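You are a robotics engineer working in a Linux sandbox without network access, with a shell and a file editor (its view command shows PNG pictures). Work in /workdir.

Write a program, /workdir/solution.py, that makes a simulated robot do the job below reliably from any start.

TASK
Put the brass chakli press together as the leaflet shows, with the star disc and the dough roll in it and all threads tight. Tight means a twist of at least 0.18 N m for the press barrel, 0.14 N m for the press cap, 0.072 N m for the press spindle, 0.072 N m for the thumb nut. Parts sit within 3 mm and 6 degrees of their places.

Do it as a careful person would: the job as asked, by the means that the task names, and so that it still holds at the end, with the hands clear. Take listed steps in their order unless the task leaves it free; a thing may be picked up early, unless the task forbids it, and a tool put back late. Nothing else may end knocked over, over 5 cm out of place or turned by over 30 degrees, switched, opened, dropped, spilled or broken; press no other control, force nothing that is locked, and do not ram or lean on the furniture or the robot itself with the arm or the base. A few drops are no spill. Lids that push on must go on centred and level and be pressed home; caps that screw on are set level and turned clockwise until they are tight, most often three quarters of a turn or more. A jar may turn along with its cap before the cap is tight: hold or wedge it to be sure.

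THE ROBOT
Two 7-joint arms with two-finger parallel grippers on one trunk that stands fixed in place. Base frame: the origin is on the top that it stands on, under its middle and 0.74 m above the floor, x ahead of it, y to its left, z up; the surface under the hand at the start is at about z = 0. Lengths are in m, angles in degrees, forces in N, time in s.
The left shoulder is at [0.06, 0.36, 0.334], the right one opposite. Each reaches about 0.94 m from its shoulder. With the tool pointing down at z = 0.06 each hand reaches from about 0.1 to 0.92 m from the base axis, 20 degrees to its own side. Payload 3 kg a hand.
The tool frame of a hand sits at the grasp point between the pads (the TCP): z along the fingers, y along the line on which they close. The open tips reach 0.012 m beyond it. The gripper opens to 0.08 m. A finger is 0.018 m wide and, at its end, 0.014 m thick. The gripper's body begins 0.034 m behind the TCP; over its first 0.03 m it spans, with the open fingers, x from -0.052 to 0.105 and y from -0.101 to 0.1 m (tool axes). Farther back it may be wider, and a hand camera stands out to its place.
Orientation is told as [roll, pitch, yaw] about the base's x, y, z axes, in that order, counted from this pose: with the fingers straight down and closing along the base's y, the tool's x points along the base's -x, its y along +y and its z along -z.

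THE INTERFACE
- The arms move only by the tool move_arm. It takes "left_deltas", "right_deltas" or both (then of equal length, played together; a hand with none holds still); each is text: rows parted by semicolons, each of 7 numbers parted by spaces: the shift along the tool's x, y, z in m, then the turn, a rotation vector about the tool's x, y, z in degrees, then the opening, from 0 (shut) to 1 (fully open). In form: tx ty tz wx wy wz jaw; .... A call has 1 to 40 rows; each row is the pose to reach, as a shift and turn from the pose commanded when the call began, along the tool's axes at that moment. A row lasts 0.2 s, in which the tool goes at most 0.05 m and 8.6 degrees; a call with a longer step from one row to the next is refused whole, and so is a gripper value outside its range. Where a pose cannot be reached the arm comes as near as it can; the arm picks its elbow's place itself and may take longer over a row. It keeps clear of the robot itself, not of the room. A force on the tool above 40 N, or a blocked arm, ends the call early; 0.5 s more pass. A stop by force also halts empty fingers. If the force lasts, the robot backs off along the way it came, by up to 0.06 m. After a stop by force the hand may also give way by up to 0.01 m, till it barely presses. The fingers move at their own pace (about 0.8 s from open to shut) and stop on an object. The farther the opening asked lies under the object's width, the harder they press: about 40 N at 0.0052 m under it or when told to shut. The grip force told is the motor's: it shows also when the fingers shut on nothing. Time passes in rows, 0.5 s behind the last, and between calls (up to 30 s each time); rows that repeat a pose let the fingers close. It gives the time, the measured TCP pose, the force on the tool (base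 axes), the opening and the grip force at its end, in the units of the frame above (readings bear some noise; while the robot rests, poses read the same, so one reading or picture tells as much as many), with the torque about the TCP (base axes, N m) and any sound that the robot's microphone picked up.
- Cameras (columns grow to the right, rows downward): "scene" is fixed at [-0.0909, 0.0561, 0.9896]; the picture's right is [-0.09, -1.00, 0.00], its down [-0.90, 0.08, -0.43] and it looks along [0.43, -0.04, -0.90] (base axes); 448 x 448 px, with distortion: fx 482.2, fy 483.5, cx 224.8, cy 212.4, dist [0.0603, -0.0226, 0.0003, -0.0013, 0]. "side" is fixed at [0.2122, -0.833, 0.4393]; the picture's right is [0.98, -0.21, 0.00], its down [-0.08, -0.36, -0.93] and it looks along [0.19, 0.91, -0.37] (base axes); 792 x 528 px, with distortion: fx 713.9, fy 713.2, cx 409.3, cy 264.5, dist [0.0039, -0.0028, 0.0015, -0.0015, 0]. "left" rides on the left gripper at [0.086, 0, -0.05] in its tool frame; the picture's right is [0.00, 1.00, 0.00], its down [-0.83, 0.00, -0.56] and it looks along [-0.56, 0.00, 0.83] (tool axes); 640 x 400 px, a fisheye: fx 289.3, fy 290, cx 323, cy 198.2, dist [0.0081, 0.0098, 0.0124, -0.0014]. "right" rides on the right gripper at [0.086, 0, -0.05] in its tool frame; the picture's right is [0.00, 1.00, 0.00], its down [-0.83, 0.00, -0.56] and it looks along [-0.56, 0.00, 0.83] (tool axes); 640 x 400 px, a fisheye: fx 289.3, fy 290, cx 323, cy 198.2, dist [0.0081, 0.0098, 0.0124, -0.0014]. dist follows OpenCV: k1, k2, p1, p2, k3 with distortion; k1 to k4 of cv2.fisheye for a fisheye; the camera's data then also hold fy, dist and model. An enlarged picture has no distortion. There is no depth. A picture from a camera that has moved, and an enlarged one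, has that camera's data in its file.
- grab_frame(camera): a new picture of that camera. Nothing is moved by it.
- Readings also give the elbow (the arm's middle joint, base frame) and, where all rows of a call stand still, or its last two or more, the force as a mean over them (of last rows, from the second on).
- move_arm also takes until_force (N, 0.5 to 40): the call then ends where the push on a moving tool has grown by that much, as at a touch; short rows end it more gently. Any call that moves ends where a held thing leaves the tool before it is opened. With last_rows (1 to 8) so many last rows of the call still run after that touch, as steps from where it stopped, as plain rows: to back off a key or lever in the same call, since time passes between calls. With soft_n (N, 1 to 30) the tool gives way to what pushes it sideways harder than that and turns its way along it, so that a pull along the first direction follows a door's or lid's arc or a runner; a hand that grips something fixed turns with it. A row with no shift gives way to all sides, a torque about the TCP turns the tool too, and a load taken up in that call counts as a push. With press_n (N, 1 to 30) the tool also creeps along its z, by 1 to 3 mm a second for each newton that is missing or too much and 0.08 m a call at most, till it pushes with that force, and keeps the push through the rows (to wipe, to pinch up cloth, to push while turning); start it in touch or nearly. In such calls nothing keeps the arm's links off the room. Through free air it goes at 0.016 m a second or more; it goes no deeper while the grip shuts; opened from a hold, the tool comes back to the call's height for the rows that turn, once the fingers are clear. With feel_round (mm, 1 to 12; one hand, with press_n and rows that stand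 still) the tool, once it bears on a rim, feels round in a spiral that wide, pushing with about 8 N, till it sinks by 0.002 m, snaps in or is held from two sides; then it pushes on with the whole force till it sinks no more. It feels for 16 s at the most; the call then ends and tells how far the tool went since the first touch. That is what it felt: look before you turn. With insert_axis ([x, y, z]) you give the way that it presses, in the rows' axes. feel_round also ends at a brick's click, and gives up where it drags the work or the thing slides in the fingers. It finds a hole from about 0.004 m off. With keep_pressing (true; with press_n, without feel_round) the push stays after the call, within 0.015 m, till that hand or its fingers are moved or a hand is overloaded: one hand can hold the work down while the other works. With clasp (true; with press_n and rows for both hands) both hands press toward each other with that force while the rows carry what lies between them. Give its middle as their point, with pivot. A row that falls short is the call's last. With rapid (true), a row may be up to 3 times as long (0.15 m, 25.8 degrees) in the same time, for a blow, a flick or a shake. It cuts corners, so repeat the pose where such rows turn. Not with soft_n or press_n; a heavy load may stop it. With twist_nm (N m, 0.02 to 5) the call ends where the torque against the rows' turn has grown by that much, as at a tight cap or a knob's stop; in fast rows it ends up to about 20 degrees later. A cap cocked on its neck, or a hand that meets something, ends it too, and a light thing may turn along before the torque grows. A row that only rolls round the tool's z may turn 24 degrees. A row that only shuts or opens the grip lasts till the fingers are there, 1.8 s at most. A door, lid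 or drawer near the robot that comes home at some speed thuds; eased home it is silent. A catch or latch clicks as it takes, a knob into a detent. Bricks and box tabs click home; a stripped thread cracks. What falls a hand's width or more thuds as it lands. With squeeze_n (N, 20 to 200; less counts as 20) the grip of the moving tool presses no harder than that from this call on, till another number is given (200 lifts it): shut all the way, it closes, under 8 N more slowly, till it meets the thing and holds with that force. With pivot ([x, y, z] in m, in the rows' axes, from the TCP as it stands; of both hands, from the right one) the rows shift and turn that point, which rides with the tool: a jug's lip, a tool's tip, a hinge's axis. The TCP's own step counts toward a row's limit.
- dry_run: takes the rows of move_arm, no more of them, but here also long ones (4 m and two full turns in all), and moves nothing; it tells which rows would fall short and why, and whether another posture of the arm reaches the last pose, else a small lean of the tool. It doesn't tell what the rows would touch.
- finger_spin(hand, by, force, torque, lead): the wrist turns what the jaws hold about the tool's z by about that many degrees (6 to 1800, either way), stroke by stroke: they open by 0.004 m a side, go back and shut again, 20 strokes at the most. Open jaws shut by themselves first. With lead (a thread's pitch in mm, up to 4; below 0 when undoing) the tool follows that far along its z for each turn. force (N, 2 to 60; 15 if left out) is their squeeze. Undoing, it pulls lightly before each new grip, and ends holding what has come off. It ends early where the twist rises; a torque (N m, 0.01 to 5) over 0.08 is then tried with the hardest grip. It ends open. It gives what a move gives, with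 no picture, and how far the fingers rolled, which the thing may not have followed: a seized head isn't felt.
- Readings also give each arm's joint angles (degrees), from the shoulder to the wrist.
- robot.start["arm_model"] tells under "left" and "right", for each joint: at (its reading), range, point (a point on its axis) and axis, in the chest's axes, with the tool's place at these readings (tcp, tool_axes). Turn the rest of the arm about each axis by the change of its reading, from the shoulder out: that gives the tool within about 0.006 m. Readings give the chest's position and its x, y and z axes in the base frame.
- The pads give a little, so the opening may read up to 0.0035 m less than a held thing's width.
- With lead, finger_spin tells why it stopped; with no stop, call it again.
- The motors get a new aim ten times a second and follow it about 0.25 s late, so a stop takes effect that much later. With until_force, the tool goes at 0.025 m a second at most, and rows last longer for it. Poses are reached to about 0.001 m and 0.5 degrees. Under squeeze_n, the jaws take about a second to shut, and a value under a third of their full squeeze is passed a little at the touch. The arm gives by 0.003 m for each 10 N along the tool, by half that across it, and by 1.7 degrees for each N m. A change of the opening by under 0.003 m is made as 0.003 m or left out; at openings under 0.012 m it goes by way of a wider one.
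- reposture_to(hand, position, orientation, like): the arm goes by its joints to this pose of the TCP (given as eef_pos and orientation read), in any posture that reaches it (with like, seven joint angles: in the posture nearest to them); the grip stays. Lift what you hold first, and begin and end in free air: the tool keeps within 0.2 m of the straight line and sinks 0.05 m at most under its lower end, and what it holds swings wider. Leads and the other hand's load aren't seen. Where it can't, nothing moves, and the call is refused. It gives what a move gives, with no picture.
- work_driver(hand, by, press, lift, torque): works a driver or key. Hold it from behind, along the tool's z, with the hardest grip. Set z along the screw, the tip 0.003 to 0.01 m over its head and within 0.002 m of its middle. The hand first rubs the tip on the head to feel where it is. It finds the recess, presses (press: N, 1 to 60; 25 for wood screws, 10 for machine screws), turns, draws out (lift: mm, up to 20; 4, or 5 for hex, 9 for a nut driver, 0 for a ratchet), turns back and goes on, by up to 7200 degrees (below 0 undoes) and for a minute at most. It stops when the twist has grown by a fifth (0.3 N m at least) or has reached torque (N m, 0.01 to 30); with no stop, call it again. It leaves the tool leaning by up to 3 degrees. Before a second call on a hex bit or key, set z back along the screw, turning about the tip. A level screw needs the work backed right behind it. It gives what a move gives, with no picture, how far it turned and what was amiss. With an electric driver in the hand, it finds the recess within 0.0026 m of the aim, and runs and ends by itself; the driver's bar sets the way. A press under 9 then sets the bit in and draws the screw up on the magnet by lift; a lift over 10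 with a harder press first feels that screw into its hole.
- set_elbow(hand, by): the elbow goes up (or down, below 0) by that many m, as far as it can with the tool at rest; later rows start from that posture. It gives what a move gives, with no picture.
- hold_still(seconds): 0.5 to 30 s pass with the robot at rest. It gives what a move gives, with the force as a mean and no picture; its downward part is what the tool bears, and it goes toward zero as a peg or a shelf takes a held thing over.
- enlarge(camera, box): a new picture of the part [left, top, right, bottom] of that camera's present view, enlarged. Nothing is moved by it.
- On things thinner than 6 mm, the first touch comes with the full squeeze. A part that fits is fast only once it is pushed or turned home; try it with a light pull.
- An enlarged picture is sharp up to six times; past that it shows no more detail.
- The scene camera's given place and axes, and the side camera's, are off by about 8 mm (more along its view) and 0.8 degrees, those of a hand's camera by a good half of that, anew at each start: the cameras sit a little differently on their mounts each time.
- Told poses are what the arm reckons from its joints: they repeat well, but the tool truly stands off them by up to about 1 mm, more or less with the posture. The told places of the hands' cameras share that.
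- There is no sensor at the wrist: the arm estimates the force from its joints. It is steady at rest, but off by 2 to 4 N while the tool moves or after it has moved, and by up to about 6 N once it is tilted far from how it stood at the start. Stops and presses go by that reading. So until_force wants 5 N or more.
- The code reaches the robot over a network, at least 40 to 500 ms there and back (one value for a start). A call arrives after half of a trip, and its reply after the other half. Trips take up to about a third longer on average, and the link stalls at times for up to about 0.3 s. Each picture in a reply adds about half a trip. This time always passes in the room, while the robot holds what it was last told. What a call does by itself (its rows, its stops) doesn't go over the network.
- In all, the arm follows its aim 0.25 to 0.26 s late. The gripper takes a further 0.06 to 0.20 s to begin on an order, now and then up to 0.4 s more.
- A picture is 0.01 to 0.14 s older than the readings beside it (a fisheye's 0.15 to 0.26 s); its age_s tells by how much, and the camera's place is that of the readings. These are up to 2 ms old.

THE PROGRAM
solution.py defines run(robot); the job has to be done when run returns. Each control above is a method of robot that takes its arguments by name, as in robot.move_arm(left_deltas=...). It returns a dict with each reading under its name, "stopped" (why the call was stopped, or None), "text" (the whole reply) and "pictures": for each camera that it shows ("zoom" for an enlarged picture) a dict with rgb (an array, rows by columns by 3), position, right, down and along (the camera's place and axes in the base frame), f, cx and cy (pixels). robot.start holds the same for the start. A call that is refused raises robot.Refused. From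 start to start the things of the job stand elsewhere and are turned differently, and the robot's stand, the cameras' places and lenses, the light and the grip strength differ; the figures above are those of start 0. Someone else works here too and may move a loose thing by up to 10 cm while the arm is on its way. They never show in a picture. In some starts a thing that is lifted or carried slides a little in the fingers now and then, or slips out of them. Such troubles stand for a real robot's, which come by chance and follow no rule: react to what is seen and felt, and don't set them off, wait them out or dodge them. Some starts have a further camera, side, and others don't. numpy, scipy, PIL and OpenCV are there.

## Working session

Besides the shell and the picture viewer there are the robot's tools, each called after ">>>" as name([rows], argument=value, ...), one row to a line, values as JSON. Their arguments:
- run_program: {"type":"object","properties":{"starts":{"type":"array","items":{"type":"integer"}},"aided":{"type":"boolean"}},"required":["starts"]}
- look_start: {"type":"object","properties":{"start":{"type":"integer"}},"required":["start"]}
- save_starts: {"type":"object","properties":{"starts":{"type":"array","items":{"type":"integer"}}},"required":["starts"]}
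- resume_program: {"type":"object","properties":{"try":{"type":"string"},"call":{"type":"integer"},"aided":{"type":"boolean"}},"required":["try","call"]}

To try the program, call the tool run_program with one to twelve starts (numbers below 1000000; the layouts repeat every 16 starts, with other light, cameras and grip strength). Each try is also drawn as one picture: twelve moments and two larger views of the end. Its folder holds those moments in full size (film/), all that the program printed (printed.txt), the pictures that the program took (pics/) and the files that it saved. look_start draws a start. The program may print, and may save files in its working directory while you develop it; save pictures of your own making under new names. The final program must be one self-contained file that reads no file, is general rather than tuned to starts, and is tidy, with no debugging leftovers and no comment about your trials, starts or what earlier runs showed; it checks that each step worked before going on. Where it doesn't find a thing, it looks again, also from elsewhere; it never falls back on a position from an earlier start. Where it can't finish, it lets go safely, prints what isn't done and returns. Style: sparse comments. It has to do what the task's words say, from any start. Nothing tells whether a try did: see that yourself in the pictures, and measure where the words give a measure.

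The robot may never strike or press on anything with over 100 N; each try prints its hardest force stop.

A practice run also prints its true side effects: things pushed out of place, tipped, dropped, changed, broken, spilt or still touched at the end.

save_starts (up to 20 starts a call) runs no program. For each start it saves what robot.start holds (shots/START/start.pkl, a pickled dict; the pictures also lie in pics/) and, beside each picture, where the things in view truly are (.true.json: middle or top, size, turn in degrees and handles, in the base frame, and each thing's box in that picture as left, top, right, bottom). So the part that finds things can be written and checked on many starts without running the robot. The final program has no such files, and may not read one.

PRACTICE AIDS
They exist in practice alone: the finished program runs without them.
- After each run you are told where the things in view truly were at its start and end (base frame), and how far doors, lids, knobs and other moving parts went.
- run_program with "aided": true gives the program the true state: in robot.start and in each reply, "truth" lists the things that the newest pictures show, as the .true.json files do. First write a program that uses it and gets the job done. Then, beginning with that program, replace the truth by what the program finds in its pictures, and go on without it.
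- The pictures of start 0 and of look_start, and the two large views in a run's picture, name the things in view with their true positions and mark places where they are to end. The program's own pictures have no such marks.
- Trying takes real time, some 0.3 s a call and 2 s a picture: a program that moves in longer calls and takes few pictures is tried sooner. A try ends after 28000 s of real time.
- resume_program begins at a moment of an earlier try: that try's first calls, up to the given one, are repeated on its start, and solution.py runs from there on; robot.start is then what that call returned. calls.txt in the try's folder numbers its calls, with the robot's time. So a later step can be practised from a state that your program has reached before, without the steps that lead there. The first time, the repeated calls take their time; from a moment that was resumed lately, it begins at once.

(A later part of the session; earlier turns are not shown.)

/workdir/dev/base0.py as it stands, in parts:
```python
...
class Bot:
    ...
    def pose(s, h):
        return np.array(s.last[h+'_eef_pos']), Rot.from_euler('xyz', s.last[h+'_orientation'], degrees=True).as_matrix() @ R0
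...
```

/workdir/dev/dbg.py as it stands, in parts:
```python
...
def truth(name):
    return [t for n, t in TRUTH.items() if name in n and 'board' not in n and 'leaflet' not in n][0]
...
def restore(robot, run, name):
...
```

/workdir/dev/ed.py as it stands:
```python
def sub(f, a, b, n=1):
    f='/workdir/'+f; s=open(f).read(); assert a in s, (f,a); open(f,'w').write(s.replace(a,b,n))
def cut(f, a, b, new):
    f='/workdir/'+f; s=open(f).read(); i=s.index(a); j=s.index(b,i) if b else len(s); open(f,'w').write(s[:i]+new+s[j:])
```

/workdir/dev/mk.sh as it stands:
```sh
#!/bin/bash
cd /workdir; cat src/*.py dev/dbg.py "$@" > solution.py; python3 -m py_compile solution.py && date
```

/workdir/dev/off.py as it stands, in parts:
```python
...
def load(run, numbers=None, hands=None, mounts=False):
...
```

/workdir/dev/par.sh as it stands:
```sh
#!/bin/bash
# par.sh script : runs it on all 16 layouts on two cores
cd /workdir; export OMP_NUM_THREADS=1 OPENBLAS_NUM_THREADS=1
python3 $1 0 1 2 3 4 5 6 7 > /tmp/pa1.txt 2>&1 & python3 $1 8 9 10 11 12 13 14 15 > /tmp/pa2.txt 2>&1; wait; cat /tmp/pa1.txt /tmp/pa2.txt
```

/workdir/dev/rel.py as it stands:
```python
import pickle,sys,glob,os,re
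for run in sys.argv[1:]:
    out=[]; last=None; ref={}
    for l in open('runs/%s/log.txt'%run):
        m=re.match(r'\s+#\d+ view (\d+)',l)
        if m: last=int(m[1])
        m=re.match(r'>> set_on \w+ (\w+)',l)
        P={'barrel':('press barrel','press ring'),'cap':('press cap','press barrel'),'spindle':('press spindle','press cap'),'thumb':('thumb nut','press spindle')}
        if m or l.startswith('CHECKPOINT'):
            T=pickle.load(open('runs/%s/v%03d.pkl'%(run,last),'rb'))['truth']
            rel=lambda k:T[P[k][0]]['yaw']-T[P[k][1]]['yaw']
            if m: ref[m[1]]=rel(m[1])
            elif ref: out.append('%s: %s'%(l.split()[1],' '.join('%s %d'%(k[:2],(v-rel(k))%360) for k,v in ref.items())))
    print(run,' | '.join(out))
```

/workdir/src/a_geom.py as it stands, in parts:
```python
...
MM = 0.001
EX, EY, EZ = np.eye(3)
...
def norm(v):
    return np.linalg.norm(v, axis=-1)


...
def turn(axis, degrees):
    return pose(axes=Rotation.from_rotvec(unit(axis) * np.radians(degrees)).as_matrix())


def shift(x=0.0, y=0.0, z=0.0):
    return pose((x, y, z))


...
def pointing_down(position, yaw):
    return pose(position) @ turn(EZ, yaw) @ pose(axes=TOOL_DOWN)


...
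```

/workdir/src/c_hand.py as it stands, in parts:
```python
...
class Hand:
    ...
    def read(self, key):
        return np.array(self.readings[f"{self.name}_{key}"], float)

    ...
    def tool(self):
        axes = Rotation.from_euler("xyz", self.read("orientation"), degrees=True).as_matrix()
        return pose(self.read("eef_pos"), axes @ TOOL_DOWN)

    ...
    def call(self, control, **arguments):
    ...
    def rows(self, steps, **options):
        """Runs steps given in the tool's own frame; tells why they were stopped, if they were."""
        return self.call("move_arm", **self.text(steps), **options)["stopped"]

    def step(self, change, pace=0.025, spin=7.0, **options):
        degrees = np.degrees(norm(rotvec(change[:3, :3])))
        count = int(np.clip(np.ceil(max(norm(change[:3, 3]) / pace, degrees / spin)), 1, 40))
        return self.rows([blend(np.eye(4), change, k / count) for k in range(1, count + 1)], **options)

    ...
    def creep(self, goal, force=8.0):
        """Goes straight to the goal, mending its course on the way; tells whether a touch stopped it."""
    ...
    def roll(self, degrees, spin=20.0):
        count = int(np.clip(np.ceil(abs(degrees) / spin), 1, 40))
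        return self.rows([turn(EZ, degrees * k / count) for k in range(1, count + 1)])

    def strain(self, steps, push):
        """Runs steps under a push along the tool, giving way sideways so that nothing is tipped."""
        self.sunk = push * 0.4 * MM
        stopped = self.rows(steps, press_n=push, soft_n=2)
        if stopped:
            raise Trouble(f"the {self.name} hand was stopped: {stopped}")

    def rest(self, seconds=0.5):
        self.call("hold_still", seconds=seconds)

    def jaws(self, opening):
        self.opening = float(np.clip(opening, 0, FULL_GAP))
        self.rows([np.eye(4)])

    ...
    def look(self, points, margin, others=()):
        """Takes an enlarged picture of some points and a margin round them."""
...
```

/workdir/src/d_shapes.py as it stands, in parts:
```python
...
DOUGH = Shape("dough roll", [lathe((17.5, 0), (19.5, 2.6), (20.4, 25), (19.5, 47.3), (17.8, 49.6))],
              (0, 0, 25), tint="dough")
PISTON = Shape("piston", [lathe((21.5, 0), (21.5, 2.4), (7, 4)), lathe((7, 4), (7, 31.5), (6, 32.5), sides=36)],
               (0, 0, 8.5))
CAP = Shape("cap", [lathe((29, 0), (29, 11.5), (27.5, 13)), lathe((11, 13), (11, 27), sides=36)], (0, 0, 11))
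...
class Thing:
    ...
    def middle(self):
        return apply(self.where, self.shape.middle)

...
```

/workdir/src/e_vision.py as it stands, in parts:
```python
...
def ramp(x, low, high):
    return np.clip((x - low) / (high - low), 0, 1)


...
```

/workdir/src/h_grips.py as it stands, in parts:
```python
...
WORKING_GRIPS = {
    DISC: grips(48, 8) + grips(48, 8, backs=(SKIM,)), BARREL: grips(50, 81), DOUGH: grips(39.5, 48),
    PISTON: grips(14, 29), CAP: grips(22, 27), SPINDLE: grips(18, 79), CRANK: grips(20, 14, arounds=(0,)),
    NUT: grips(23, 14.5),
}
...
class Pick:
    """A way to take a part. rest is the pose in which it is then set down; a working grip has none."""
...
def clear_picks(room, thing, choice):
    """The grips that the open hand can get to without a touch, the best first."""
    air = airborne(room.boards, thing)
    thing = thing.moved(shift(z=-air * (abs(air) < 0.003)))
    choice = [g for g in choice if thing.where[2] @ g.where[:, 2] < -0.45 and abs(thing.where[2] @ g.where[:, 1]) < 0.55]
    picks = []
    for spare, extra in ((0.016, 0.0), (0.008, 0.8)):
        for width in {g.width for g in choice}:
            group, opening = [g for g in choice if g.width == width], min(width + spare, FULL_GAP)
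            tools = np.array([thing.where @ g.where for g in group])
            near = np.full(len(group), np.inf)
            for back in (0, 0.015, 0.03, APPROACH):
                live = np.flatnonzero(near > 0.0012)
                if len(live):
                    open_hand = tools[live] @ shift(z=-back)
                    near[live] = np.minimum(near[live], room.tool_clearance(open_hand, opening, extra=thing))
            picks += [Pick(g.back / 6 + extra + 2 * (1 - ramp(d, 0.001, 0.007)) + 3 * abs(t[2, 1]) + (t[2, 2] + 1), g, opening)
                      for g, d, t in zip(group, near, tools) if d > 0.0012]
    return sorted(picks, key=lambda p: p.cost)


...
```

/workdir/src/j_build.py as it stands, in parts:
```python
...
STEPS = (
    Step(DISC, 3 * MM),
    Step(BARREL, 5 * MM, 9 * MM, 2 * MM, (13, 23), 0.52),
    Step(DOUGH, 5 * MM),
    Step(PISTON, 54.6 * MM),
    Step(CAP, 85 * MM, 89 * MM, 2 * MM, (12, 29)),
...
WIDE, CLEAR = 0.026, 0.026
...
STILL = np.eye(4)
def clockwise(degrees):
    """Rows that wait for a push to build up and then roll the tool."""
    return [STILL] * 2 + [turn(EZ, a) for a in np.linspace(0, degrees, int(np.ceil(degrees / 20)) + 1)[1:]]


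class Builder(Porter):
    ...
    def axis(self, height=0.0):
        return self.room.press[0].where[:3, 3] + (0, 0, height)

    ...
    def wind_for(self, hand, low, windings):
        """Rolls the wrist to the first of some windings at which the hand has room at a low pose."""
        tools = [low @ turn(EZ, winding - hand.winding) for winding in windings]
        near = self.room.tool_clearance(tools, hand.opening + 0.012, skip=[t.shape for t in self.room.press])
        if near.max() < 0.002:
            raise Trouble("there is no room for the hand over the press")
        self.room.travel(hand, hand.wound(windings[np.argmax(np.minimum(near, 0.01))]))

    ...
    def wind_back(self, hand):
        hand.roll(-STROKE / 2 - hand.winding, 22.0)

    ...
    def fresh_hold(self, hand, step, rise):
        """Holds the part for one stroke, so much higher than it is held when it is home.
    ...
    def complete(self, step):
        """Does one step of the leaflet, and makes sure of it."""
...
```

```bash
cd /workdir && python3 - <<'E'
exec(open('dev/ed.py').read())
sub('src/h_grips.py', '''            picks += [Pick(g.back / 6 + extra + 2 * (1 - ramp(d, 0.001, 0.007)) + 3 * abs(t[2, 1]) + (t[2, 2] + 1), g, opening)
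                      for g, d, t in zip(group, near, tools) if d > 0.0012]
''', '''            lever = norm(tools[:, :2, 3] - thing.middle[:2])
            costs = extra + 2 * (1 - ramp(near, 0.001, 0.007)) + 30 * lever + 3 * np.abs(tools[:, 2, 1]) + tools[:, 2, 2] + 1
            picks += [Pick(cost + g.back / 6, g, opening) for g, d, cost in zip(group, near, costs) if d > 0.0012]
''')
E
cat > dev/x_tw.py <<'E'
def run(robot):
    b = restore(robot, '056_start12', 'cap'); h = b.busy; step = STEPS[4]
    def rel(tag):
        h.call('grab_frame', camera='scene'); h.look(h.tool[:3, 3] - (0, 0, 0.05), 0.07)
        print(tag, 'rel', (truth('press ring')['yaw'] - truth('press barrel')['yaw']) % 360, (truth('press barrel')['yaw'] - truth('press cap')['yaw']) % 360, truth('press ring')['centre'], truth('press ring')['yaw'])
    rel('start')
    grip = WORKING_GRIPS[CAP][0]
    low = pointing_down(b.axis(step.seat + grip.where[2, 3]), h.yaw)
    h.jaws(grip.width + WIDE); b.wind_for(h, low, [-115]); h.creep(pointing_down(low[:3, 3] + (0, 0, CLEAR), h.yaw))
    # free air ladder
    for thr in (0.08, 0.12, 0.16, 0.2, 0.25, 0.3):
        out = []
        b.wind_back(h)
        for k in range(4):
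            y = h.winding; s = h.rows([turn(EZ, a) for a in range(10, 61, 10)], twist_nm=thr); out.append('%s%d/%.2f' % ('S' if s else '-', h.winding - y, -h.roll_torque))
            h.roll(-120 + 60 * (k + 1) - h.winding)
        print('free', thr, out)
    for thr in (0.2, 0.25, 0.3, 0.35, 0.4, 0.45):
        out = []
        with b.fresh_hold(h, step, 0.0):
            h.strain([STILL] * 2, 16)
            for k in range(3):
                h.strain([STILL] * 2 + [turn(EZ, -1)] * 2, 29); t0 = -h.roll_torque
                y = h.winding; s = h.rows([turn(EZ, a) for a in range(10, 61, 10)], twist_nm=thr, press_n=29, soft_n=2)
                out.append('%.2f %s%d/%.2f' % (t0, ('S' if 'tw' in s or 'torque' in s else 'F') if s else '-', h.winding - y, -h.roll_torque))
        print('load', thr, out)
    rel('after ladder')
    # creep at rest
    with b.fresh_hold(h, step, 0.0):
        h.strain([STILL] * 2, 16)
        for k in range(4):
            h.rows(clockwise(30), press_n=29, keep_pressing=True); out = [-h.roll_torque]
            for s in (0.5, 1, 2): h.rest(s); out.append(-h.roll_torque)
            print('creep', np.round(out, 2), h.read('contact_force'))
    rel('after creep')
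    for extra in (1.0, 2.0):
      for rep in range(2):
        with b.fresh_hold(h, step, 0.0):
            h.strain([STILL] * 2, 16); h.strain(clockwise(30), 29); out = []
            for k in range(5):
                s = h.rows([shift(z=extra * MM * (k == 0)) @ turn(EZ, a) for a in (0, 0, 10, 20)])
                out.append('%s F%.0f %.2f z%.1f' % ('S' if s else '-', h.read('contact_force')[2], -h.roll_torque, h.tool[2, 3] * 1000))
                if s: break
            h.sunk = 0.016
        print('deeper', extra, out); rel('after')
E
dev/mk.sh dev/x_tw.py; (dev/par.sh dev/planall.py > /tmp/planall.txt 2>&1 &)
```

```text
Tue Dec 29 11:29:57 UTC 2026
```

>>> resume_program(try="056_start12", call=494, aided=true)

```text
start 12: the program crashed; ended at 890 s after 64 calls; force stops 8, the hardest at 40 N; side effects: press piston is still touched; picture: runs/057_start12/film.png
truly, at the start (base frame, m): press ring middle [0.285, 0.03, 0.007], turned -90.0 degrees; star disc middle [0.365, 0.245, 0.023], turned -90.0 degrees; dough roll middle [0.279, 0.235, 0.033], turned 11.0 degrees; press piston middle [0.229, 0.332, 0.025], turned -54.0 degrees; press crank middle [0.401, -0.197, 0.03], turned 25.0 degrees; press barrel middle [0.387, -0.121, 0.033], turned 62.0 degrees; press cap middle [0.245, -0.13, 0.022], turned 158.0 degrees; press spindle middle [0.36, -0.25, 0.059], turned 90.0 degrees; thumb nut middle [0.228, -0.23, 0.017], turned -64.0 degrees; chakli press leaflet middle [0.581, 0.002, 0.133], turned -91.0 degrees; sieve disc middle [0.365, 0.175, 0.023], turned -90.0 degrees; white crank board middle [0.305, -0.185, 0.022], turned -90.0 degrees; ribbon disc middle [0.365, 0.315, 0.023], turned -90.0 degrees; white disc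 board middle [0.305, 0.245, 0.011], turned -90.0 degrees
truly, at the end (base frame, m): press ring middle [0.279, 0.039, 0.007], turned 98.0 degrees; star disc middle [0.278, 0.038, 0.004], turned -25.0 degrees; dough roll middle [0.279, 0.037, 0.03], turned -73.0 degrees; press piston middle [0.278, 0.04, 0.094], turned -116.0 degrees; press crank middle [0.401, -0.197, 0.03], turned 25.0 degrees; press barrel middle [0.279, 0.039, 0.05], turned -115.0 degrees; press cap middle [0.349, 0.054, 0.014], turned 139.0 degrees; press spindle middle [0.36, -0.25, 0.059], turned 90.0 degrees; thumb nut middle [0.228, -0.23, 0.017], turned -64.0 degrees; sieve disc middle [0.365, 0.175, 0.023], turned -90.0 degrees; white disc board middle [0.305, 0.245, 0.011], turned -90.0 degrees; white crank board middle [0.305, -0.185, 0.022], turned -90.0 degrees; chakli press leaflet middle [0.581, 0.002, 0.133], turned -91.0 degrees; ribbon disc middle [0.365, 0.315, 0.023], turned -90.0 degrees
start rel 213.0 229.0 [0.276, 0.039, 0.096] -139.0
free 0.08 ['S14/-0.04', '-59/-0.05', 'S23/0.16', 'S7/0.06']
free 0.12 ['S17/-0.02', '-59/-0.01', 'S15/0.02', '-59/0.00']
free 0.16 ['S3/0.07', 'S3/-0.10', '-59/0.05', '-59/0.04']
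free 0.2 ['-61/0.13', '-59/-0.04', '-60/0.00', '-60/-0.04']
free 0.25 ['-60/0.03', '-59/-0.00', '-59/0.02', '-60/0.10']
free 0.3 ['-60/-0.08', '-60/-0.15', '-59/0.08', '-60/0.07']
Traceback (most recent call last):
  File "solution.py", line 2325, in run
    with b.fresh_hold(h, step, 0.0):
         ~~~~~~~~~~~~^^^^^^^^^^^^^^
  File "solution.py", line 1998, in fresh_hold
    hand.grasp(grip.width)
    ~~~~~~~~~~^^^^^^^^^^^^
  File "solution.py", line 363, in grasp
    raise Trouble(f"the {self.name} hand missed its grip")
<run_path>.Trouble: the left hand missed its grip
```

```bash
cd /workdir && cat /tmp/planall.txt | cut -c1-200 | tail -40; python3 - <<'E'
s=open('dev/x_tw.py').read()
s=s.replace("b = restore(robot, '056_start12', 'cap'); h = b.busy; step = STEPS[4]", """b = restore(robot, '056_start12', 'star'); b.complete(STEPS[1])
    b.room.press += [Thing(DOUGH, pose(b.axis(0.005))), Thing(PISTON, pose(b.axis(0.0546)))]
    b.complete(STEPS[4]); h = b.busy; step = STEPS[4]""")
s=s.replace("for thr in (0.08, 0.12, 0.16, 0.2, 0.25, 0.3):","for thr in (0.14, 0.18):")
open('dev/x_tw.py','w').write(s)
E
dev/mk.sh dev/x_tw.py
```

```text
0 star:R1 barrel:R(89°,s65,b0,w50,c1.4)>[309,-99,0°]R2 dough:R1 piston:R(0°,s-20,b0,w14,c0.7)>[190,180,0°]R1 cap:L5 spindle:L2 crank:L6 thumb:L4
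1 star:R1 barrel:R(95°,s-45,b0,w50,c2.1)>[349,-39,0°]R0 dough:R1 piston:R(0°,s30,b6,w14,c2.6)>[249,280,0°]R0 8s cap:R2 spindle:R1 crank:R(0°,s45,b0,w17,c1.5)>[225,-73,0°]R5 9s thumb:L(0°,s0,b8,w23,c3.
2 star:R0 barrel:R(89°,s90,b7,w50,c4.6)>[389,44,89°]R(89°,s65,b0,w50,c1.8)>[389,-19,0°]R0 dough:R0 piston:R1 cap:R3 spindle:L2 crank:L(9°,s-25,b0,w17,c1.5)>[235,-115,0°]L4 thumb:L3
3 star:R0 barrel:L(89°,s-65,b0,w50,c3.0)>[351,-116,4°]L2 dough:R2 piston:R0 cap:L4 spindle:L2 crank:L4 thumb:L(89°,s0,b11,w17,c5.1)>[250,-130,89°]L(89°,s65,b8,w23,c4.5)>[231,-120,9°]L3 9s
4 star:R0 barrel:R(90°,s-55,b0,w50,c1.3)>[329,-139,0°]R2 dough:R0 piston:R1 cap:L4 spindle:L2 crank:L(0°,s-5,b0,w17,c1.4)>[230,-159,0°]L8 6s thumb:R(101°,s100,b8,w23,c7.4)>[373,-91,101°]L(101°,s-50,b8
5 star:R0 barrel:R(90°,s65,b0,w50,c1.5)>[329,-119,0°]R2 dough:R(93°,s65,b0,w39,c1.6)>[229,160,0°]R0 piston:R(21°,s-35,b0,w14,c2.2)>[230,159,4°]R0 cap:L4 spindle:L2 crank:L(0°,s-20,b0,w17,c1.6)>[277,-1
6 star:R1 barrel:L(90°,s-60,b0,w50,c3.3)>[273,-298,4°]L3 dough:R1 piston:R(0°,s-10,b0,w14,c0.6)>[190,220,0°]R0 cap:R5 spindle:R3 crank:R4 thumb:L7
7 star:R0 barrel:L(90°,s90,b0,w50,c1.6)>[344,-184,90°]R(90°,s-35,b0,w50,c2.2)>[349,-119,0°]R1 8s dough:R(92°,s65,b0,w39,c1.3)>[349,-139,0°]R1 piston:R0 cap:L4 spindle:L2 crank:L(0°,s0,b0,w17,c1.4)>[24
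8 star:R2 barrel:R(90°,s65,b0,w50,c1.8)>[269,-159,0°]L2 dough:R3 piston:R2 cap:L(15°,s-20,b8,w22,c4.5)>[210,-159,0°]L3 5s spindle:L1 crank:R(82°,s75,b3,w17,c5.7)>[237,-204,9°]L6 thumb:L3
9 star:R0 barrel:R(89°,s-55,b0,w50,c2.2)>[349,-119,0°]R1 dough:R0 piston:R0 cap:L4 spindle:L2 crank:L(87°,s80,b6,w17,c8.0)>[277,-165,14°]L7 thumb:R(89°,s-90,b8,w23,c2.3)>[386,-128,89°]R(89°,s60,b8,w23
10 star:R1 barrel:L(90°,s-65,b0,w50,c3.2)>[231,116,4°]R2 dough:R(93°,s65,b0,w39,c0.8)>[229,140,0°]R1 piston:R3 cap:L3 spindle:L1 crank:L(0°,s-10,b0,w17,c1.4)>[222,-232,0°]L3 6s thumb:L3
11 star:R2 barrel:R(89°,s-50,b0,w50,c5.4)>[289,-159,0°]L2 dough:R(90°,s0,b3,w49,c2.6)>[188,144,89°]R(89°,s65,b0,w39,c1.6)>[190,120,0°]R2 6s piston:R(21°,s55,b0,w14,c1.4)>[190,120,0°]R2 cap:L(0°,s-15,b
12 star:R0 barrel:R(89°,s65,b0,w50,c1.4)>[389,-19,0°]R0 dough:R0 piston:R(0°,s-15,b0,w14,c0.8)>[249,180,0°]R0 cap:L4 spindle:L2 crank:L5 thumb:L3
13 star:R0 barrel:R(90°,s-45,b0,w50,c1.7)>[369,-99,0°]R0 dough:R0 piston:R(0°,s-20,b0,w14,c0.8)>[229,160,0°]R0 cap:L4 spindle:L2 crank:L(0°,s-5,b0,w17,c1.5)>[261,-139,0°]L4 8s thumb:L3
14 star:L2 barrel:L(89°,s-60,b0,w50,c2.5)>[231,76,4°]R3 dough:R3 piston:R2 cap:L3 spindle:L1 crank:L(0°,s25,b0,w17,c2.1)>[250,-200,0°]L3 6s thumb:L2
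15 star:R0 barrel:R(89°,s65,b0,w50,c2.6)>[369,-159,0°]R1 dough:R0 piston:R1 cap:L4 spindle:L2 crank:L4 thumb:L3
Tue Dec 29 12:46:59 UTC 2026
```

>>> resume_program(try="056_start12", call=109, aided=true)

```text
start 12: the program crashed; ended at 713 s after 347 calls; force stops 5, the hardest at 50 N; side effects: press cap is still touched; picture: runs/058_start12/film.png
truly, at the start (base frame, m): press ring middle [0.285, 0.03, 0.007], turned -90.0 degrees; star disc middle [0.365, 0.245, 0.023], turned -90.0 degrees; dough roll middle [0.279, 0.235, 0.033], turned 11.0 degrees; press piston middle [0.229, 0.332, 0.025], turned -54.0 degrees; press crank middle [0.401, -0.197, 0.03], turned 25.0 degrees; press barrel middle [0.387, -0.121, 0.033], turned 62.0 degrees; press cap middle [0.245, -0.13, 0.022], turned 158.0 degrees; press spindle middle [0.36, -0.25, 0.059], turned 90.0 degrees; thumb nut middle [0.228, -0.23, 0.017], turned -64.0 degrees; chakli press leaflet middle [0.581, 0.002, 0.133], turned -91.0 degrees; sieve disc middle [0.365, 0.175, 0.023], turned -90.0 degrees; white crank board middle [0.305, -0.185, 0.022], turned -90.0 degrees; ribbon disc middle [0.365, 0.315, 0.023], turned -90.0 degrees; white disc board middle [0.305, 0.245, 0.011], turned -90.0 degrees
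truly, at the end (base frame, m): press ring middle [0.292, 0.035, 0.007], turned 24.0 degrees; star disc middle [0.292, 0.036, 0.004], turned -100.0 degrees; dough roll middle [0.279, 0.235, 0.033], turned 11.0 degrees; press piston middle [0.229, 0.332, 0.025], turned -54.0 degrees; press crank middle [0.401, -0.197, 0.03], turned 25.0 degrees; press barrel middle [0.293, 0.035, 0.05], turned 176.0 degrees; press cap middle [0.293, 0.034, 0.099], turned 75.0 degrees; press spindle middle [0.36, -0.25, 0.059], turned 90.0 degrees; thumb nut middle [0.228, -0.23, 0.017], turned -64.0 degrees; sieve disc middle [0.365, 0.175, 0.023], turned -90.0 degrees; white disc board middle [0.305, 0.245, 0.011], turned -90.0 degrees; white crank board middle [0.305, -0.185, 0.022], turned -90.0 degrees; chakli press leaflet middle [0.581, 0.002, 0.133], turned -91.0 degrees; ribbon disc middle [0.365, 0.315, 0.023], turned -90.0 degrees
start rel 209.0 101.0 [0.29, 0.035, 0.007] 178.0
free 0.14 ['S17/0.17', '-60/-0.13', 'S17/-0.11', '-60/-0.05']
free 0.18 ['-60/0.08', '-59/0.05', '-59/-0.01', '-60/0.01']
load 0.2 ['-0.08 F4/-0.01', '-0.27 S6/0.03', '-0.21 S19/0.02']
load 0.25 ['-0.16 -58/0.31', '-0.13 -59/0.16', '-0.16 S4/0.10']
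Traceback (most recent call last):
  File "solution.py", line 2330, in run
    h.strain([STILL] * 2 + [turn(EZ, -1)] * 2, 29); t0 = -h.roll_torque
    ~~~~~~~~^^^^^^^^^^^^^^^^^^^^^^^^^^^^^^^^^^^^^^
  File "solution.py", line 349, in strain
    raise Trouble(f"the {self.name} hand was stopped: {stopped}")
<run_path>.Trouble: the left hand was stopped: stopped in row 3 (left hand): the force on the tool passed its limit at 50 N (the readings are from after the stop); the commanded pose is now the measured one
```

```bash
cd /workdir; python3 dev/rel.py 058_start12; grep -h "TWIST\|CHECKPOINT" runs/058_start12/log.txt | tr '\n' ' '; echo; python3 - <<'E'
import pickle,glob,re
for run in ('058_start12','056_start12','053_start11','056_start6'):
    out=[]
    for f in sorted(glob.glob('runs/%s/v*.pkl'%run)):
        d=pickle.load(open(f,'rb')); T=d['truth']
        if 'press barrel' in T and 'press ring' in T:
            b=T['press barrel']; r=T['press ring']
            if abs(b['centre'][0]-r['centre'][0])<0.01 and abs(b['centre'][1]-r['centre'][1])<0.01:
                s='%d:z%d r%d b%d rel%d'%(d['call'],1000*b['foot_top_z'][0],r['yaw'],b['yaw'],(r['yaw']-b['yaw'])%360)
                if not out or out[-1].split('rel')[1]!=s.split('rel')[1]: out.append(s)
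    print(run,out)
E
```

```text
058_start12 
TWIST P0 n8 0.030 TWIST P23 n6 0.098 TWIST P23 n0 0.000 TWIST P23 n0 0.000 TWIST P23 n5 0.010 TWIST P23 n5 0.099 TWIST P23 n6 0.094 TWIST P23 n4 -0.003 TWIST P23 n4 0.166 TWIST P23 n5 0.172 TWIST P23 n4 0.170 TWIST P0 n8 0.010 TWIST P29 n8 0.187 TWIST P29 n8 0.204 
058_start12 ['158:z123 r-90 b-11 rel281', '161:z123 r-90 b-131 rel41', '167:z22 r-90 b66 rel204', '301:z5 r-118 b34 rel208', '397:z5 r178 b-31 rel209']
056_start12 ['158:z123 r-90 b-10 rel280', '161:z123 r-90 b-130 rel40', '167:z21 r-90 b67 rel203', '276:z5 r44 b-162 rel206', '490:z5 r-3 b147 rel210', '610:z5 r101 b-110 rel211', '791:z5 r73 b-139 rel212']
053_start11 ['211:z123 r-90 b-165 rel75', '214:z123 r-90 b75 rel195', '220:z22 r-90 b-119 rel29', '281:z5 r-147 b180 rel33', '626:z5 r172 b137 rel35', '744:z5 r-58 b-92 rel34', '995:z5 r-68 b-103 rel35', '1123:z5 r-93 b-127 rel34']
056_start6 ['166:z124 r-90 b15 rel255', '169:z123 r-90 b-105 rel15', '175:z21 r-90 b123 rel147', '235:z5 r-148 b60 rel152', '454:z5 r164 b4 rel160', '622:z5 r-67 b132 rel161']
```

```bash
cd /workdir; ps aux --sort=-%cpu | head -5; ls -l --time-style=full-iso /tmp/planall.txt runs/057_start12 | head -12; ls -lrt --time-style=full-iso runs/058_start12 | sed -n '2,4p;$p'; sed -n 1,211p src/g_motion.py
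```

```text
USER       PID %CPU %MEM    VSZ   RSS TTY      STAT START   TIME COMMAND
root         1  0.3  0.3  65640 13476 ?        S<Ll 02:24   2:17 /process_api --firecracker-init --addr 0.0.0.0:2024 --max-ws-buffer-size 32768 --block-local-connections --log-vsock-port 5002 --control-vsock-port 5001 --listen-vsock-port 2024 --tcp-readiness-only --auth-required
root      4483  0.2  0.0      0     0 ?        I    12:32   0:09 [kdamond.0]
root      4624  0.0  0.0      0     0 ?        I    12:57   0:00 [kworker/1:0-virtio_vsock]
-rw-r--r-- 1 agent agent 3260 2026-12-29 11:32:16.127680548 +0000 /tmp/planall.txt

runs/057_start12:
total 1680
-rw-r--r-- 1 agent agent   11921 1970-01-01 00:00:00.000000000 +0000 calls.txt
drwxr-xr-x 2 agent agent    4096 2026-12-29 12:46:31.567480459 +0000 film
-rw-r--r-- 1 agent agent 1043480 1970-01-01 00:00:00.000000000 +0000 film.png
-rw-r--r-- 1 agent agent   12428 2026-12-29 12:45:00.199484563 +0000 log.txt
drwxr-xr-x 2 agent agent    4096 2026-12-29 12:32:56.692415182 +0000 pics
-rw-r--r-- 1 agent agent    1174 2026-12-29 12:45:00.203484563 +0000 printed.txt
-rw-r--r-- 1 agent agent  116707 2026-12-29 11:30:55.022500206 +0000 solution.py
-rw-r--r-- 1 agent agent  513931 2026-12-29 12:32:56.764214789 +0000 v073.pkl
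-rw-r--r-- 1 agent agent 1048063 1970-01-01 00:00:00.000000000 +0000 film.png
-rw-r--r-- 1 agent agent    9640 1970-01-01 00:00:00.000000000 +0000 calls.txt
-rw-r--r-- 1 agent agent  116826 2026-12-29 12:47:39.049794895 +0000 solution.py
drwxr-xr-x 2 agent agent    4096 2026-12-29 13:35:49.875347605 +0000 film


# ---------------------------------------------------------------- keeping clear

def hand_balls(gap):
    """The gripper as balls (x, y, z, radius) in the tool's frame; the pads come first."""
    half = gap / 2 / MM
    pads = [(x, side * (half + y), z, 3) for side in (-1, 1) for x in (-6, 0, 6) for y in (3, 11) for z in (9, 2, -5)]
    rest = [(x, side * (half + y), z, 7) for side in (-1, 1) for x in (-4, 4)
            for y, z in ((13, -13), (15, -21), (10, -29), (20, -29))]
    rest += [(x, y, -44, 10) for x in (-12, 12) for y in range(-91, 92, 14)]
    rest += [(x, y, z, 18) for y in range(-84, 85, 21) for z in (-55, -78, -100)
             for x in (np.interp(abs(y), (16, 84), (-34, -12)), np.interp(abs(y), (40, 84), (17, 11)))]
    rest += [(93, 0, -61, 25), (62, 0, -78, 12), (42, 0, -85, 12), (-40, 35, -135, 28), (-40, -35, -135, 28)]
    return np.array(pads + rest) * MM


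PAD_BALLS = 36
POST = np.array([(0.02, 0, 0.04, 0.07), (0.035, 0, 0.09, 0.05)] + [(0, 0, z, 0.045) for z in np.arange(0.12, 0.9, 0.04)])


def between(points, radii, balls):
    squares = np.sum(points ** 2, -1)[..., None] + np.sum(balls[:, :3] ** 2, -1) - 2 * points @ balls[:, :3].T
    return (np.sqrt(np.maximum(squares, 0)) - balls[:, 3]).min(axis=-1) - radii


class Room:
    """What is known to stand on the table, and the ways round it."""

    def __init__(self, hands):
        self.hands = hands
        self.leaflet = None
        self.boards, self.stands, self.things, self.press = [], [], [], []
        feet = [(*hand.arm.shoulder[:2], z, 0.104) for hand in hands for z in np.arange(0.0, 0.19, 0.03)]
        self.solid = np.vstack([POST, feet] + [hand.arm.column for hand in hands])
        self.barred = {hand: [] for hand in hands}
        self.setbacks, self.dice = 0, np.random.default_rng(0)

    def whim(self, size=None):
        """A chance cost, so that what has failed is not done again in just the same way."""
        return 0.5 * min(self.setbacks, 3) * self.dice.random(size)

    def workers(self):
        """The hands that can work at the press, each with a handicap: near its shoulder an arm folds up too far."""
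        apart = {hand: norm((self.press[0].where[:3, 3] - hand.arm.shoulder)[:2]) for hand in self.hands}
        return {hand: 3 * ramp(distance, 0.45, 0.33) for hand, distance in apart.items() if distance > 0.33}

    def clearance(self, points, radii, skip=(), floor=True, extra=None):
        """The least distance of each set of balls from the table, the robot's trunk and all things.

        An extra thing stands in for the known one of its shape.
        """
        radii = np.broadcast_to(radii, points.shape[:-1])
        room = np.minimum(points[..., 2] - radii if floor else np.inf, between(points, radii, self.solid))
        if self.leaflet is not None:
            unseen_corner = np.max([0.38 - points[..., 0], 0.55 - np.abs(points[..., 1]), points[..., 2] - 0.4], axis=0)
            behind_leaflet = self.leaflet.middle[0] + 0.09 - points[..., 0]
            room = np.minimum(room, np.minimum(unseen_corner, behind_leaflet) - radii)
        things = [t for t in self.things if extra is None or t.shape is not extra.shape]
        for thing in [self.leaflet, *self.boards, *self.stands, *things, extra, *self.press]:
            if thing is not None and thing.shape not in skip:
                near = norm(points - thing.middle) - radii < thing.shape.reach + 0.1
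                room[near] = np.minimum(room[near], thing.distance(points[near]) - radii[near])
        return room.min(axis=-1)

    def tool_clearance(self, tools, gap, load=None, **options):
        balls = hand_balls(gap)
        if load is not None:
            points = apply(load.where, load.shape.points[::9])
            balls = np.vstack([balls, np.column_stack([points, np.zeros(len(points))])])
        tools = np.asarray(tools)
        return np.concatenate([self.clearance(balls[:, :3] @ part[:, :3, :3].transpose(0, 2, 1) + part[:, None, :3, 3],
                                              balls[:, 3], **options) for part in np.array_split(tools, len(tools) // 200 + 1)])

    def arm_clearance(self, hand, postures, planning=False):
        """How far an arm stays from the room, itself and the other arm, which plans take as parked."""
        arm, other = hand.arm, hand.other
        idle = PARKED if planning else other.joints
        links, tools = arm.balls(postures), arm.forward(postures)
        balls = hand_balls(FULL_GAP)[PAD_BALLS::3]
        palm = balls[:, :3] @ tools[:, :3, :3].transpose(0, 2, 1) + tools[:, None, :3, 3]
        outer = arm.link_of > 3
        room = self.clearance(links[:, outer], arm.radii[outer])
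        room = np.minimum(room, between(links, arm.radii, POST).min(axis=1))
        neighbour = np.vstack([np.c_[other.arm.balls(idle)[0], other.arm.radii],
                               np.c_[apply(other.arm.forward(idle)[0], balls[:, :3]), balls[:, 3]]])
        for points, radii in ((links, arm.radii), (palm, balls[:, 3])):
            room = np.minimum(room, between(points, radii, neighbour).min(axis=1) - 0.012)
        inner = slice(0, 10)
        own = norm(palm[:, :, None] - links[:, None, inner]) - balls[:, 3, None] - arm.radii[inner]
        return np.minimum(room, own.min(axis=(1, 2)))

    def allowed(self, hand, postures):
        """Which postures are not among those that the arm has failed to get to."""
        return np.all(np.abs(postures[:, None] - np.reshape(self.barred[hand], (-1, 7))).max(axis=2) > 4, axis=1)

    def postures(self, hand, paths, near=None):
        """For each path of tool poses the easiest clear postures along it, and a cost (inf where there are none)."""
        paths = np.asarray(paths)
        q, cost = hand.arm.postures(paths[:, 0])
        kinds = cost.shape[1]
        q, cost = q.reshape(-1, 7), cost.ravel()
        if near is not None:
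            cost = cost + norm((q - near) * (1, 1, 1, 1, 1, 1, 0.4)) / 150
        along = np.repeat(q[:, None], paths.shape[1], axis=1)
        for k in range(paths.shape[1]):
            live = np.flatnonzero(np.isfinite(cost))
            if len(live) == 0:
                break
            if k:
                along[live, k], reached = hand.arm.solve(paths[live // kinds, k], along[live, k - 1], rounds=8)
                fine = reached & (hand.arm.margin(along[live, k]).min(axis=1) > 2.5)
                cost[live] += np.where(fine, np.maximum(0, hand.arm.strain(along[live, k]) - cost[live]), np.inf)
            room = self.arm_clearance(hand, along[live, k], planning=True)
            cost[live] += np.where((room > 0.004) & self.allowed(hand, along[live, k]), 1 - ramp(room, 0.004, 0.03), np.inf)
        best = cost.reshape(-1, kinds).argmin(axis=1) + kinds * np.arange(len(paths))
        return along[best], cost[best]

    def passable(self, hand, a, b, margin):
        count = int(np.abs(b - a).max() / 2.5) + 2
        postures = np.linspace(a, b, count)
        tools = hand.arm.forward(postures)
        places = tools[:, :3, 3]
        needed = np.minimum(margin + 0.1 * norm(places - places[0]), margin + 0.1 * norm(places - places[-1]))
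        return bool(places[:, 2].min() > min(places[0, 2], places[-1, 2], 0.35) - 0.02
                    and np.all(self.tool_clearance(tools, hand.opening, hand.load) >= np.minimum(needed, 0.025))
                    and np.all(self.arm_clearance(hand, postures) >= min(margin, 0.002)))

    def stops(self, hand, ends, scatter):
        """Clear postures that may lie on a way between two others: above and behind them, or at random round them."""
        arm, tools = hand.arm, hand.arm.forward(ends)
        if scatter:
            aside = [pose(offset) @ tool for tool in tools for offset in self.dice.normal((0, 0, 0.08), 0.08, (10, 3))]
            others = np.repeat(ends, 10, axis=0) + self.dice.normal(0, 20, (20, 7))
        else:
            aside = [shift(z=rise) @ tool @ shift(z=-back) for tool in tools
                     for rise, back in ((0.05, 0), (0.12, 0), (0.22, 0), (0, 0.08))]
            sides = (tools[:, 1, 3].mean(), *tools[:, 1, 3])
            found, cost = self.postures(hand, [[pointing_down((x, y, z), 0)] for x in (0.3, 0.42) for y in sides for z in (0.3, 0.42)])
            others = [PARKED] + [np.append(q[0, :6], ends[:, 6].mean()) for q in found[np.isfinite(cost)]]
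        found, reached = arm.solve(np.array(aside), np.repeat(ends, len(aside) // 2, axis=0), 0.5, 20)
        found = np.vstack([found[reached], others])
        return found[(self.tool_clearance(arm.forward(found), hand.opening, hand.load) > 0.012) & self.allowed(hand, found)
                     & (self.arm_clearance(hand, found) > 0.003) & (arm.margin(found).min(axis=1) > 3)]

    def route(self, hand, goal):
        """Postures that lead to the goal without a touch. A leg is checked only once it lies on the shortest way."""
        stops, clear, blocked = np.array([hand.joints, goal]), set(), []
        margin = min(0.008, self.tool_clearance(hand.arm.forward(stops), hand.opening, hand.load).min() - 0.002,
                     self.arm_clearance(hand, stops).min() - 0.002)
        for round_ in range(4):
            if round_:
                stops = np.vstack([stops, self.stops(hand, stops[:2], round_ > 1)])
            lengths = np.abs(stops[:, None] - stops).max(axis=2) + 25
            while len(blocked) < 600:
                for a, b in blocked:
                    lengths[a, b] = lengths[b, a] = np.inf
                after, way = dijkstra(lengths, indices=1, return_predecessors=True)[1], [0]
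                while after[way[-1]] >= 0:
                    way.append(after[way[-1]])
                if len(way) == 1:
                    break
                for leg in zip(way, way[1:]):
                    if leg not in clear and not self.passable(hand, *stops[list(leg)], margin):
                        blocked.append(leg)
                        break
                    clear.add(leg)
                else:
                    return stops[way[1:]]
        self.barred[hand].append(goal)
        raise Trouble(f"no clear way for the {hand.name} arm")

    def drive(self, hand, goal):
        if np.abs(goal - hand.joints).max() > (3.0 if goal is PARKED else 0.3):
            for posture in self.route(hand, goal):
                try:
                    hand.repose(posture)
                except Refusal:
                    self.barred[hand].append(posture)
                    raise

    def travel(self, hand, goal):
        self.drive(hand.other, PARKED)
        self.drive(hand, goal)

    def look(self, hand, points, margin):
        holders = [t for t in self.stands if t.shape is HOLDER]
        return hand.look(points, margin, [*self.things, *self.press, *holders])

    def circle(self, hand, tools, swing):
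        """Two clear postures at the lowest of some tool poses, with the wrist rolled between them, or None."""
        paths = np.array([[tool @ turn(EZ, roll) for roll in (0, swing / 2, swing)] for tool in tools])
        near = self.tool_clearance(paths.reshape(-1, 4, 4), hand.opening, hand.load)
        paths = paths[near.reshape(-1, 3).min(axis=1) > 0.012]
        if len(paths):
            postures, cost = self.postures(hand, paths, hand.joints)
            if np.isfinite(cost.min()):
                return postures[np.argmin(cost + 20 * paths[:, 0, 2, 3] + self.whim(len(cost))), [0, 2]]
        return None

    def vantage(self, hand, eyes, target):
        """The easiest clear posture in which the camera looks at the target from one of the given places."""
        tools = np.array([frame(eye, np.subtract(target, eye)) @ turn(EZ, roll) @ turn(EX, -10) @ inverse(LENS)
                          for eye in eyes for roll in range(0, 360, 30)])
        tools = tools[self.tool_clearance(tools, hand.opening, hand.load) > 0.02]
        if len(tools):
            found, cost = self.postures(hand, tools[:, None], hand.joints)
            cost = cost + (angle(tools[:, :3, 2], -EZ) / 45) ** 2
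            if np.isfinite(cost.min()):
                return found[cost.argmin(), 0]
        raise Trouble(f"the {hand.name} camera cannot get to look there")
```

```bash
cd /workdir && for r in $(ls -d runs/028* runs/031* runs/048*); do echo $r $(stat -c %y $r/solution.py | cut -c9-19) $(ls -rt $r/v*.pkl | head -1 | xargs stat -c %y | cut -c12-19) $(stat -c %y $r/log.txt | cut -c12-19) $(tail -1 $r/calls.txt | cut -c1-40); done
```

```text
runs/028_start0 28 17:57:51 17:58:02 18:00:09 66 101.4 s hold_still
runs/028_start1 28 17:57:50 17:58:03 18:01:18 108 146.1 s hold_still
runs/028_start2 28 17:57:51 17:58:03 18:00:03 66 100.5 s hold_still
runs/028_start3 28 17:57:51 17:58:02 18:00:05 66 96.1 s hold_still
runs/031_start10 28 19:08:38 19:08:48 19:11:20 66 87.8 s hold_still
runs/031_start11 28 19:08:09 19:08:23 19:11:13 66 107.9 s hold_still
runs/031_start12 28 19:08:40 19:08:50 19:11:21 66 94.1 s hold_still
runs/031_start13 28 19:08:23 19:08:35 19:11:15 66 94.0 s hold_still
runs/031_start14 28 19:08:39 19:08:52 19:11:22 66 107.3 s hold_still
runs/031_start15 28 19:08:09 19:08:24 19:11:11 66 108.9 s hold_still
runs/031_start4 28 19:08:09 19:08:22 19:10:18 66 88.2 s hold_still
runs/031_start5 28 19:08:23 19:08:35 19:11:11 66 91.3 s hold_still
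runs/031_start6 28 19:08:09 19:08:23 19:10:13 66 88.4 s hold_still
runs/031_start7 28 19:08:25 19:08:37 19:11:21 66 101.6 s hold_still
runs/031_start8 28 19:08:22 19:08:34 19:11:14 66 95.3 s hold_still
runs/031_start9 28 19:08:38 19:08:49 19:11:19 66 93.9 s hold_still
runs/048_start1 29 00:52:44 00:53:05 01:37:49 929 1409.0 s reposture_to
runs/048_start3 29 00:52:44 00:53:04 01:28:48 777 1256.2 s reposture_to
runs/048_start4 29 00:52:44 00:53:04 01:07:43 433 612.5 s reposture_to
runs/048_start9 29 00:52:45 00:53:05 01:08:56 421 624.2 s reposture_to
```

```bash
cd /workdir && for r in runs/04[3-9]_* runs/05[3-6]_*; do n=$(grep -c "^<< pick_up [0-9]" $r/log.txt); echo "$r lifts $n: $(grep -h "TROUBLE" $r/log.txt | sed 's/^<< [a-z_]* TROUBLE //' | uniq | grep -i "slipped\|not in the hand" | tr '\n' ';')"; done; grep -n -B14 -A3 "barrel slipped out" runs/056_start10/log.txt | head -40 | cut -c1-260
```

```text
runs/043_start3 lifts 0: 
runs/044_start3 lifts 0: 
runs/045_start3 lifts 0: 
runs/046_start3 lifts 0: 
runs/047_start3 lifts 0: 
runs/048_start1 lifts 11: 
runs/048_start3 lifts 11: 
runs/048_start4 lifts 3: 
runs/048_start9 lifts 3: 
runs/049_start9 lifts 0: 
runs/053_start11 lifts 20: the dough roll slipped out of the hand;the crank is not in the hand as it was;
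runs/053_start4 lifts 17: the thumb nut is not in the hand as it was;
runs/053_start5 lifts 14: the piston slipped out of the hand;
runs/053_start9 lifts 15: the dough roll slipped out of the hand;the crank slipped out of the hand;the crank slipped out of the hand;the thumb nut slipped out of the hand;
runs/054_start4 lifts 7: 
runs/054_start5 lifts 2: 
runs/055_start10 lifts 8: the barrel slipped out of the hand;the cap slipped out of the hand;
runs/055_start2 lifts 11: 
runs/055_start7 lifts 4: 
runs/055_start8 lifts 11: the dough roll slipped in the hand;
runs/056_start10 lifts 1: the barrel slipped out of the hand;
runs/056_start12 lifts 10: 
runs/056_start6 lifts 10: the dough roll slipped in the hand;
runs/056_start7 lifts 13: 
207-<< plan_pick 3.8s barrel     foot [ 445.2 -194.3   33. ] lean 90.1 axis [-0.981 -0.195 -0.002] head -168.8 q 0.67 | pick right cost 0.5 around 0 slant 90 open 66
208->> pick_up barrel  
209-   #116 move_arm 1 rows to 0 0 0 0 0 0 0.82  -> r t159.0 p[0.4014, -0.2028, 0.1264] o[0.0, 0.1, -60.1] F[0.2, -0.3, -0.5] Tz-0.04 gap0.0659 g0.0 q[18, -4, 7, 161, 1, 23, 84]  
210-   #117 reposture_to   -> r t161.4 p[0.4317, -0.197, 0.0829] o[0.0, 0.1, 11.2] F[0.6, -0.5, 0.2] Tz-0.13 gap0.0659 g0.0 q[15, 9, 8, 155, -4, 17, 15]  
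211-   #118 hold_still  {'seconds': 0.5} -> r t162.4 p[0.4317, -0.197, 0.0831] o[0.0, 0.1, 11.1] F[0.6, -0.5, 0.1] Tz-0.12 gap0.0659 g0.0 q[15, 9, 8, 155, -4, 17, 16]  
212-   #119 view 35
213-      fit(pick_up) barrel     foot [ 445.2 -194.2   32.8] lean 89.9 axis [-0.981 -0.194  0.002] head -7.8 q 0.47
214-      fit(pick_up) barrel     foot [ 445.2 -194.3   32.9] lean 90.0 axis [-0.981 -0.194  0.001] head -66.5 q 0.61
215-   #120 move_arm 9 rows to 0.0001 -0 0.0412 -0.19 -0.06 -0.06 0.82 {'until_force': 8.0} -> r t164.9 p[0.4318, -0.1969, 0.0417] o[0.0, 0.1, 11.1] F[-0.3, -0.7, -0.6] Tz-0.08 gap0.0659 g0.2 q[19, 17, 3, 153, -5, 10, 16]  
216-   #121 move_arm 3 rows to 0.0002 -0.0001 0.0058 -0.19 -0.06 -0.06 0.82 {'until_force': 8.0} -> r t166.1 p[0.4315, -0.1975, 0.0363] o[0.3, -0.3, 11.1] F[1.4, 0.6, -0.8] Tz-0.06 gap0.0659 g0.1 q[19, 18, 3, 153, -5, 8, 16]  
217-   #122 move_arm 3 rows to -0 0.0004 0.0034 0.11 0.34 -0.06 0.82 {'until_force': 8.0} -> r t167.2 p[0.4309, -0.197, 0.0321] o[0.0, 0.1, 11.5] F[0.4, -0.2, 0.2] Tz-0.12 gap0.0659 g0.0 q[20, 19, 3, 153, -6, 9, 16]  
218-   #123 move_arm 1 rows to 0 0 0 0 0 0 0  -> r t168.7 p[0.4309, -0.1969, 0.0321] o[0.0, 0.1, 11.5] F[0.3, -0.2, 0.4] Tz-0.12 gap0.0496 g25.9 q[20, 19, 3, 153, -6, 9, 16]  
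219-   #124 move_arm 3 rows to 0 0 -0.012 0 0 0 0  -> r t169.8 p[0.4313, -0.1969, 0.044] o[0.4, 0.2, 11.4] F[0.5, -1.3, -2.7] Tz-0.08 gap0.0496 g25.7 q[18, 16, 4, 153, -4, 10, 15]  
220-   #126 hold_still  {'seconds': 1.0} -> r t172.8 p[0.4309, -0.1963, 0.1026] o[0.4, 0.2, 11.5] F[0.0, 0.3, -1.4] Tz-0.18 gap0.0000 g20.3 q[16, 5, 7, 155, 0, 20, 12]  
221:   #126 move_arm REFUSED the barrel slipped out of the hand like 0 now r t172.8 p[0.4309, -0.1963, 0.1026] o[0.4, 0.2, 11.5] F[0.0, 0.3, -1.4] Tz-0.18 gap0.0000 g20.3 q[16, 5, 7, 155, 0, 20, 12]  
222:<< pick_up TROUBLE the barrel slipped out of the hand
223:<< fetch TROUBLE the barrel slipped out of the hand
224:<< put_on TROUBLE the barrel slipped out of the hand
225-TRUTH ring [285, -20] t0 z[0, 14] | star disc [286, -20] t0 z[3, 5] | dough roll [128, 213] t94 z[-7, 47] | piston [282, 327] t14 z[-1, 43] | crank [215, -272] t0 z[8, 51] | barrel [450, -308] t84 z[-4, 62] | cap [198, -155] t0 z[8, 35] | spindle [360, -30
226->> recover barrel
227->> back_off right
```

```bash
cd /workdir && cat dev/planall.py; cat dev/offjob.py | head -40; grep -n "planning" src/*.py; cat runs/056_start12/calls.txt | sed -n 1,3p; grep -h "^TRUTH" runs/0{28,31}_*/log.txt | cut -c1-40 | head -20
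```

```text
exec(open('/workdir/dev/offjob.py').read())
RUNS={s:('028' if s<4 else '031')+'_start%d'%s for s in range(16)}
sel=[int(a) for a in sys.argv[1:]] or range(16)
for s in sel:
    job=offjob(RUNS[s],'known'); room=job.room; out=[]
    for shape in LOOSE:
        t0=time.process_time(); txt=''
        if os.environ.get('FLIP') and shape not in (DISC,BARREL): break
        try:
            for _ in range(4):
                t=job.known(shape)
                if lean(t.where)<6 and shape is not SPINDLE: t=job.note(level(t))
                if shape is BARREL and _==0 and os.environ.get('FLIP'): t=job.note(flipped(t))
                thing,pick,place,post=job.plan_pick(t,job.hands); job.busy=pick.hand
                txt+='%s(%d°,s%d,b%d,w%d,c%.1f)'%(pick.hand.name[0].upper(),lean(t.where),pick.grip.slant,pick.grip.back,1000*pick.grip.width,pick.cost) if place is not None else pick.hand.name[0].upper()+'%.0f'%pick.cost
                if place is None: break
                th=Thing(shape,place); th=level(th) if lean(place)<45 else th
                job.note(settled(room,Thing(shape,place))); txt+='>[%d,%d,%d°]'%(*(1000*place[:2,3]),lean(place))
        except Trouble as e: txt+='!!!'+str(e)
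        job.forget(shape)
        st=[x for x in STEPS if x.shape is shape][0]; room.press.append(Thing(shape,pose(job.axis(st.seat))))
        out.append('%s:%s'%(shape.name.split()[0],txt)+('' if time.process_time()-t0<5 else ' %.0fs'%(time.process_time()-t0)))
    print(s,' '.join(out),flush=True)
exec(open('/workdir/dev/off.py').read())
import os; os.chdir('/tmp')
exec(open('/workdir/dev/dbg.py').read().replace("def desc(t)","def desc_(t)"))
def offjob(run, name, **joints):
    robot=types.SimpleNamespace(start={}); job=restore(robot,run,name)
    for h in job.hands: setq(h, np.array(joints.get(h.name,PARKED),float))
    return job
def setq(h,q):
    T=h.arm.forward(q)[0]; h.readings.update({h.name+'_joint angles':q,h.name+'_eef_pos':T[:3,3],h.name+'_orientation':Rotation.from_matrix(T[:3,:3]@TOOL_DOWN).as_euler('xyz',degrees=True),h.name+'_finger_gap':h.opening})
def views_of(run,job,nums):
    V,H=load(run,nums,hands={h.name:h for h in job.hands}); return V
def show(ims,cols=2,size=800): mont(ims,'/workdir/dev/v.png',cols,size,1.0)
src/g_motion.py:75:    def arm_clearance(self, hand, postures, planning=False):
src/g_motion.py:78:        idle = PARKED if planning else other.joints
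src/g_motion.py:114:            room = self.arm_clearance(hand, along[live, k], planning=True)
1 0.8 s move_arm
2 2.0 s move_arm
3 4.1 s reposture_to
TRUTH ring [285, 130] t0 z[0, 14] | star
TRUTH ring [285, -20] t0 z[0, 14] | star
TRUTH ring [235, -20] t0 z[0, 14] | star
TRUTH ring [285, 30] t0 z[0, 14] | star 
TRUTH ring [285, 30] t0 z[0, 14] | star 
TRUTH ring [285, -70] t0 z[0, 14] | star
TRUTH ring [285, 30] t0 z[0, 14] | star 
TRUTH ring [285, 30] t0 z[0, 14] | star 
TRUTH ring [285, 30] t0 z[0, 14] | star 
TRUTH ring [235, 80] t0 z[0, 14] | star 
TRUTH ring [285, 30] t0 z[0, 14] | star 
TRUTH ring [235, -20] t0 z[0, 14] | star
TRUTH ring [285, 30] t0 z[0, 14] | star 
```

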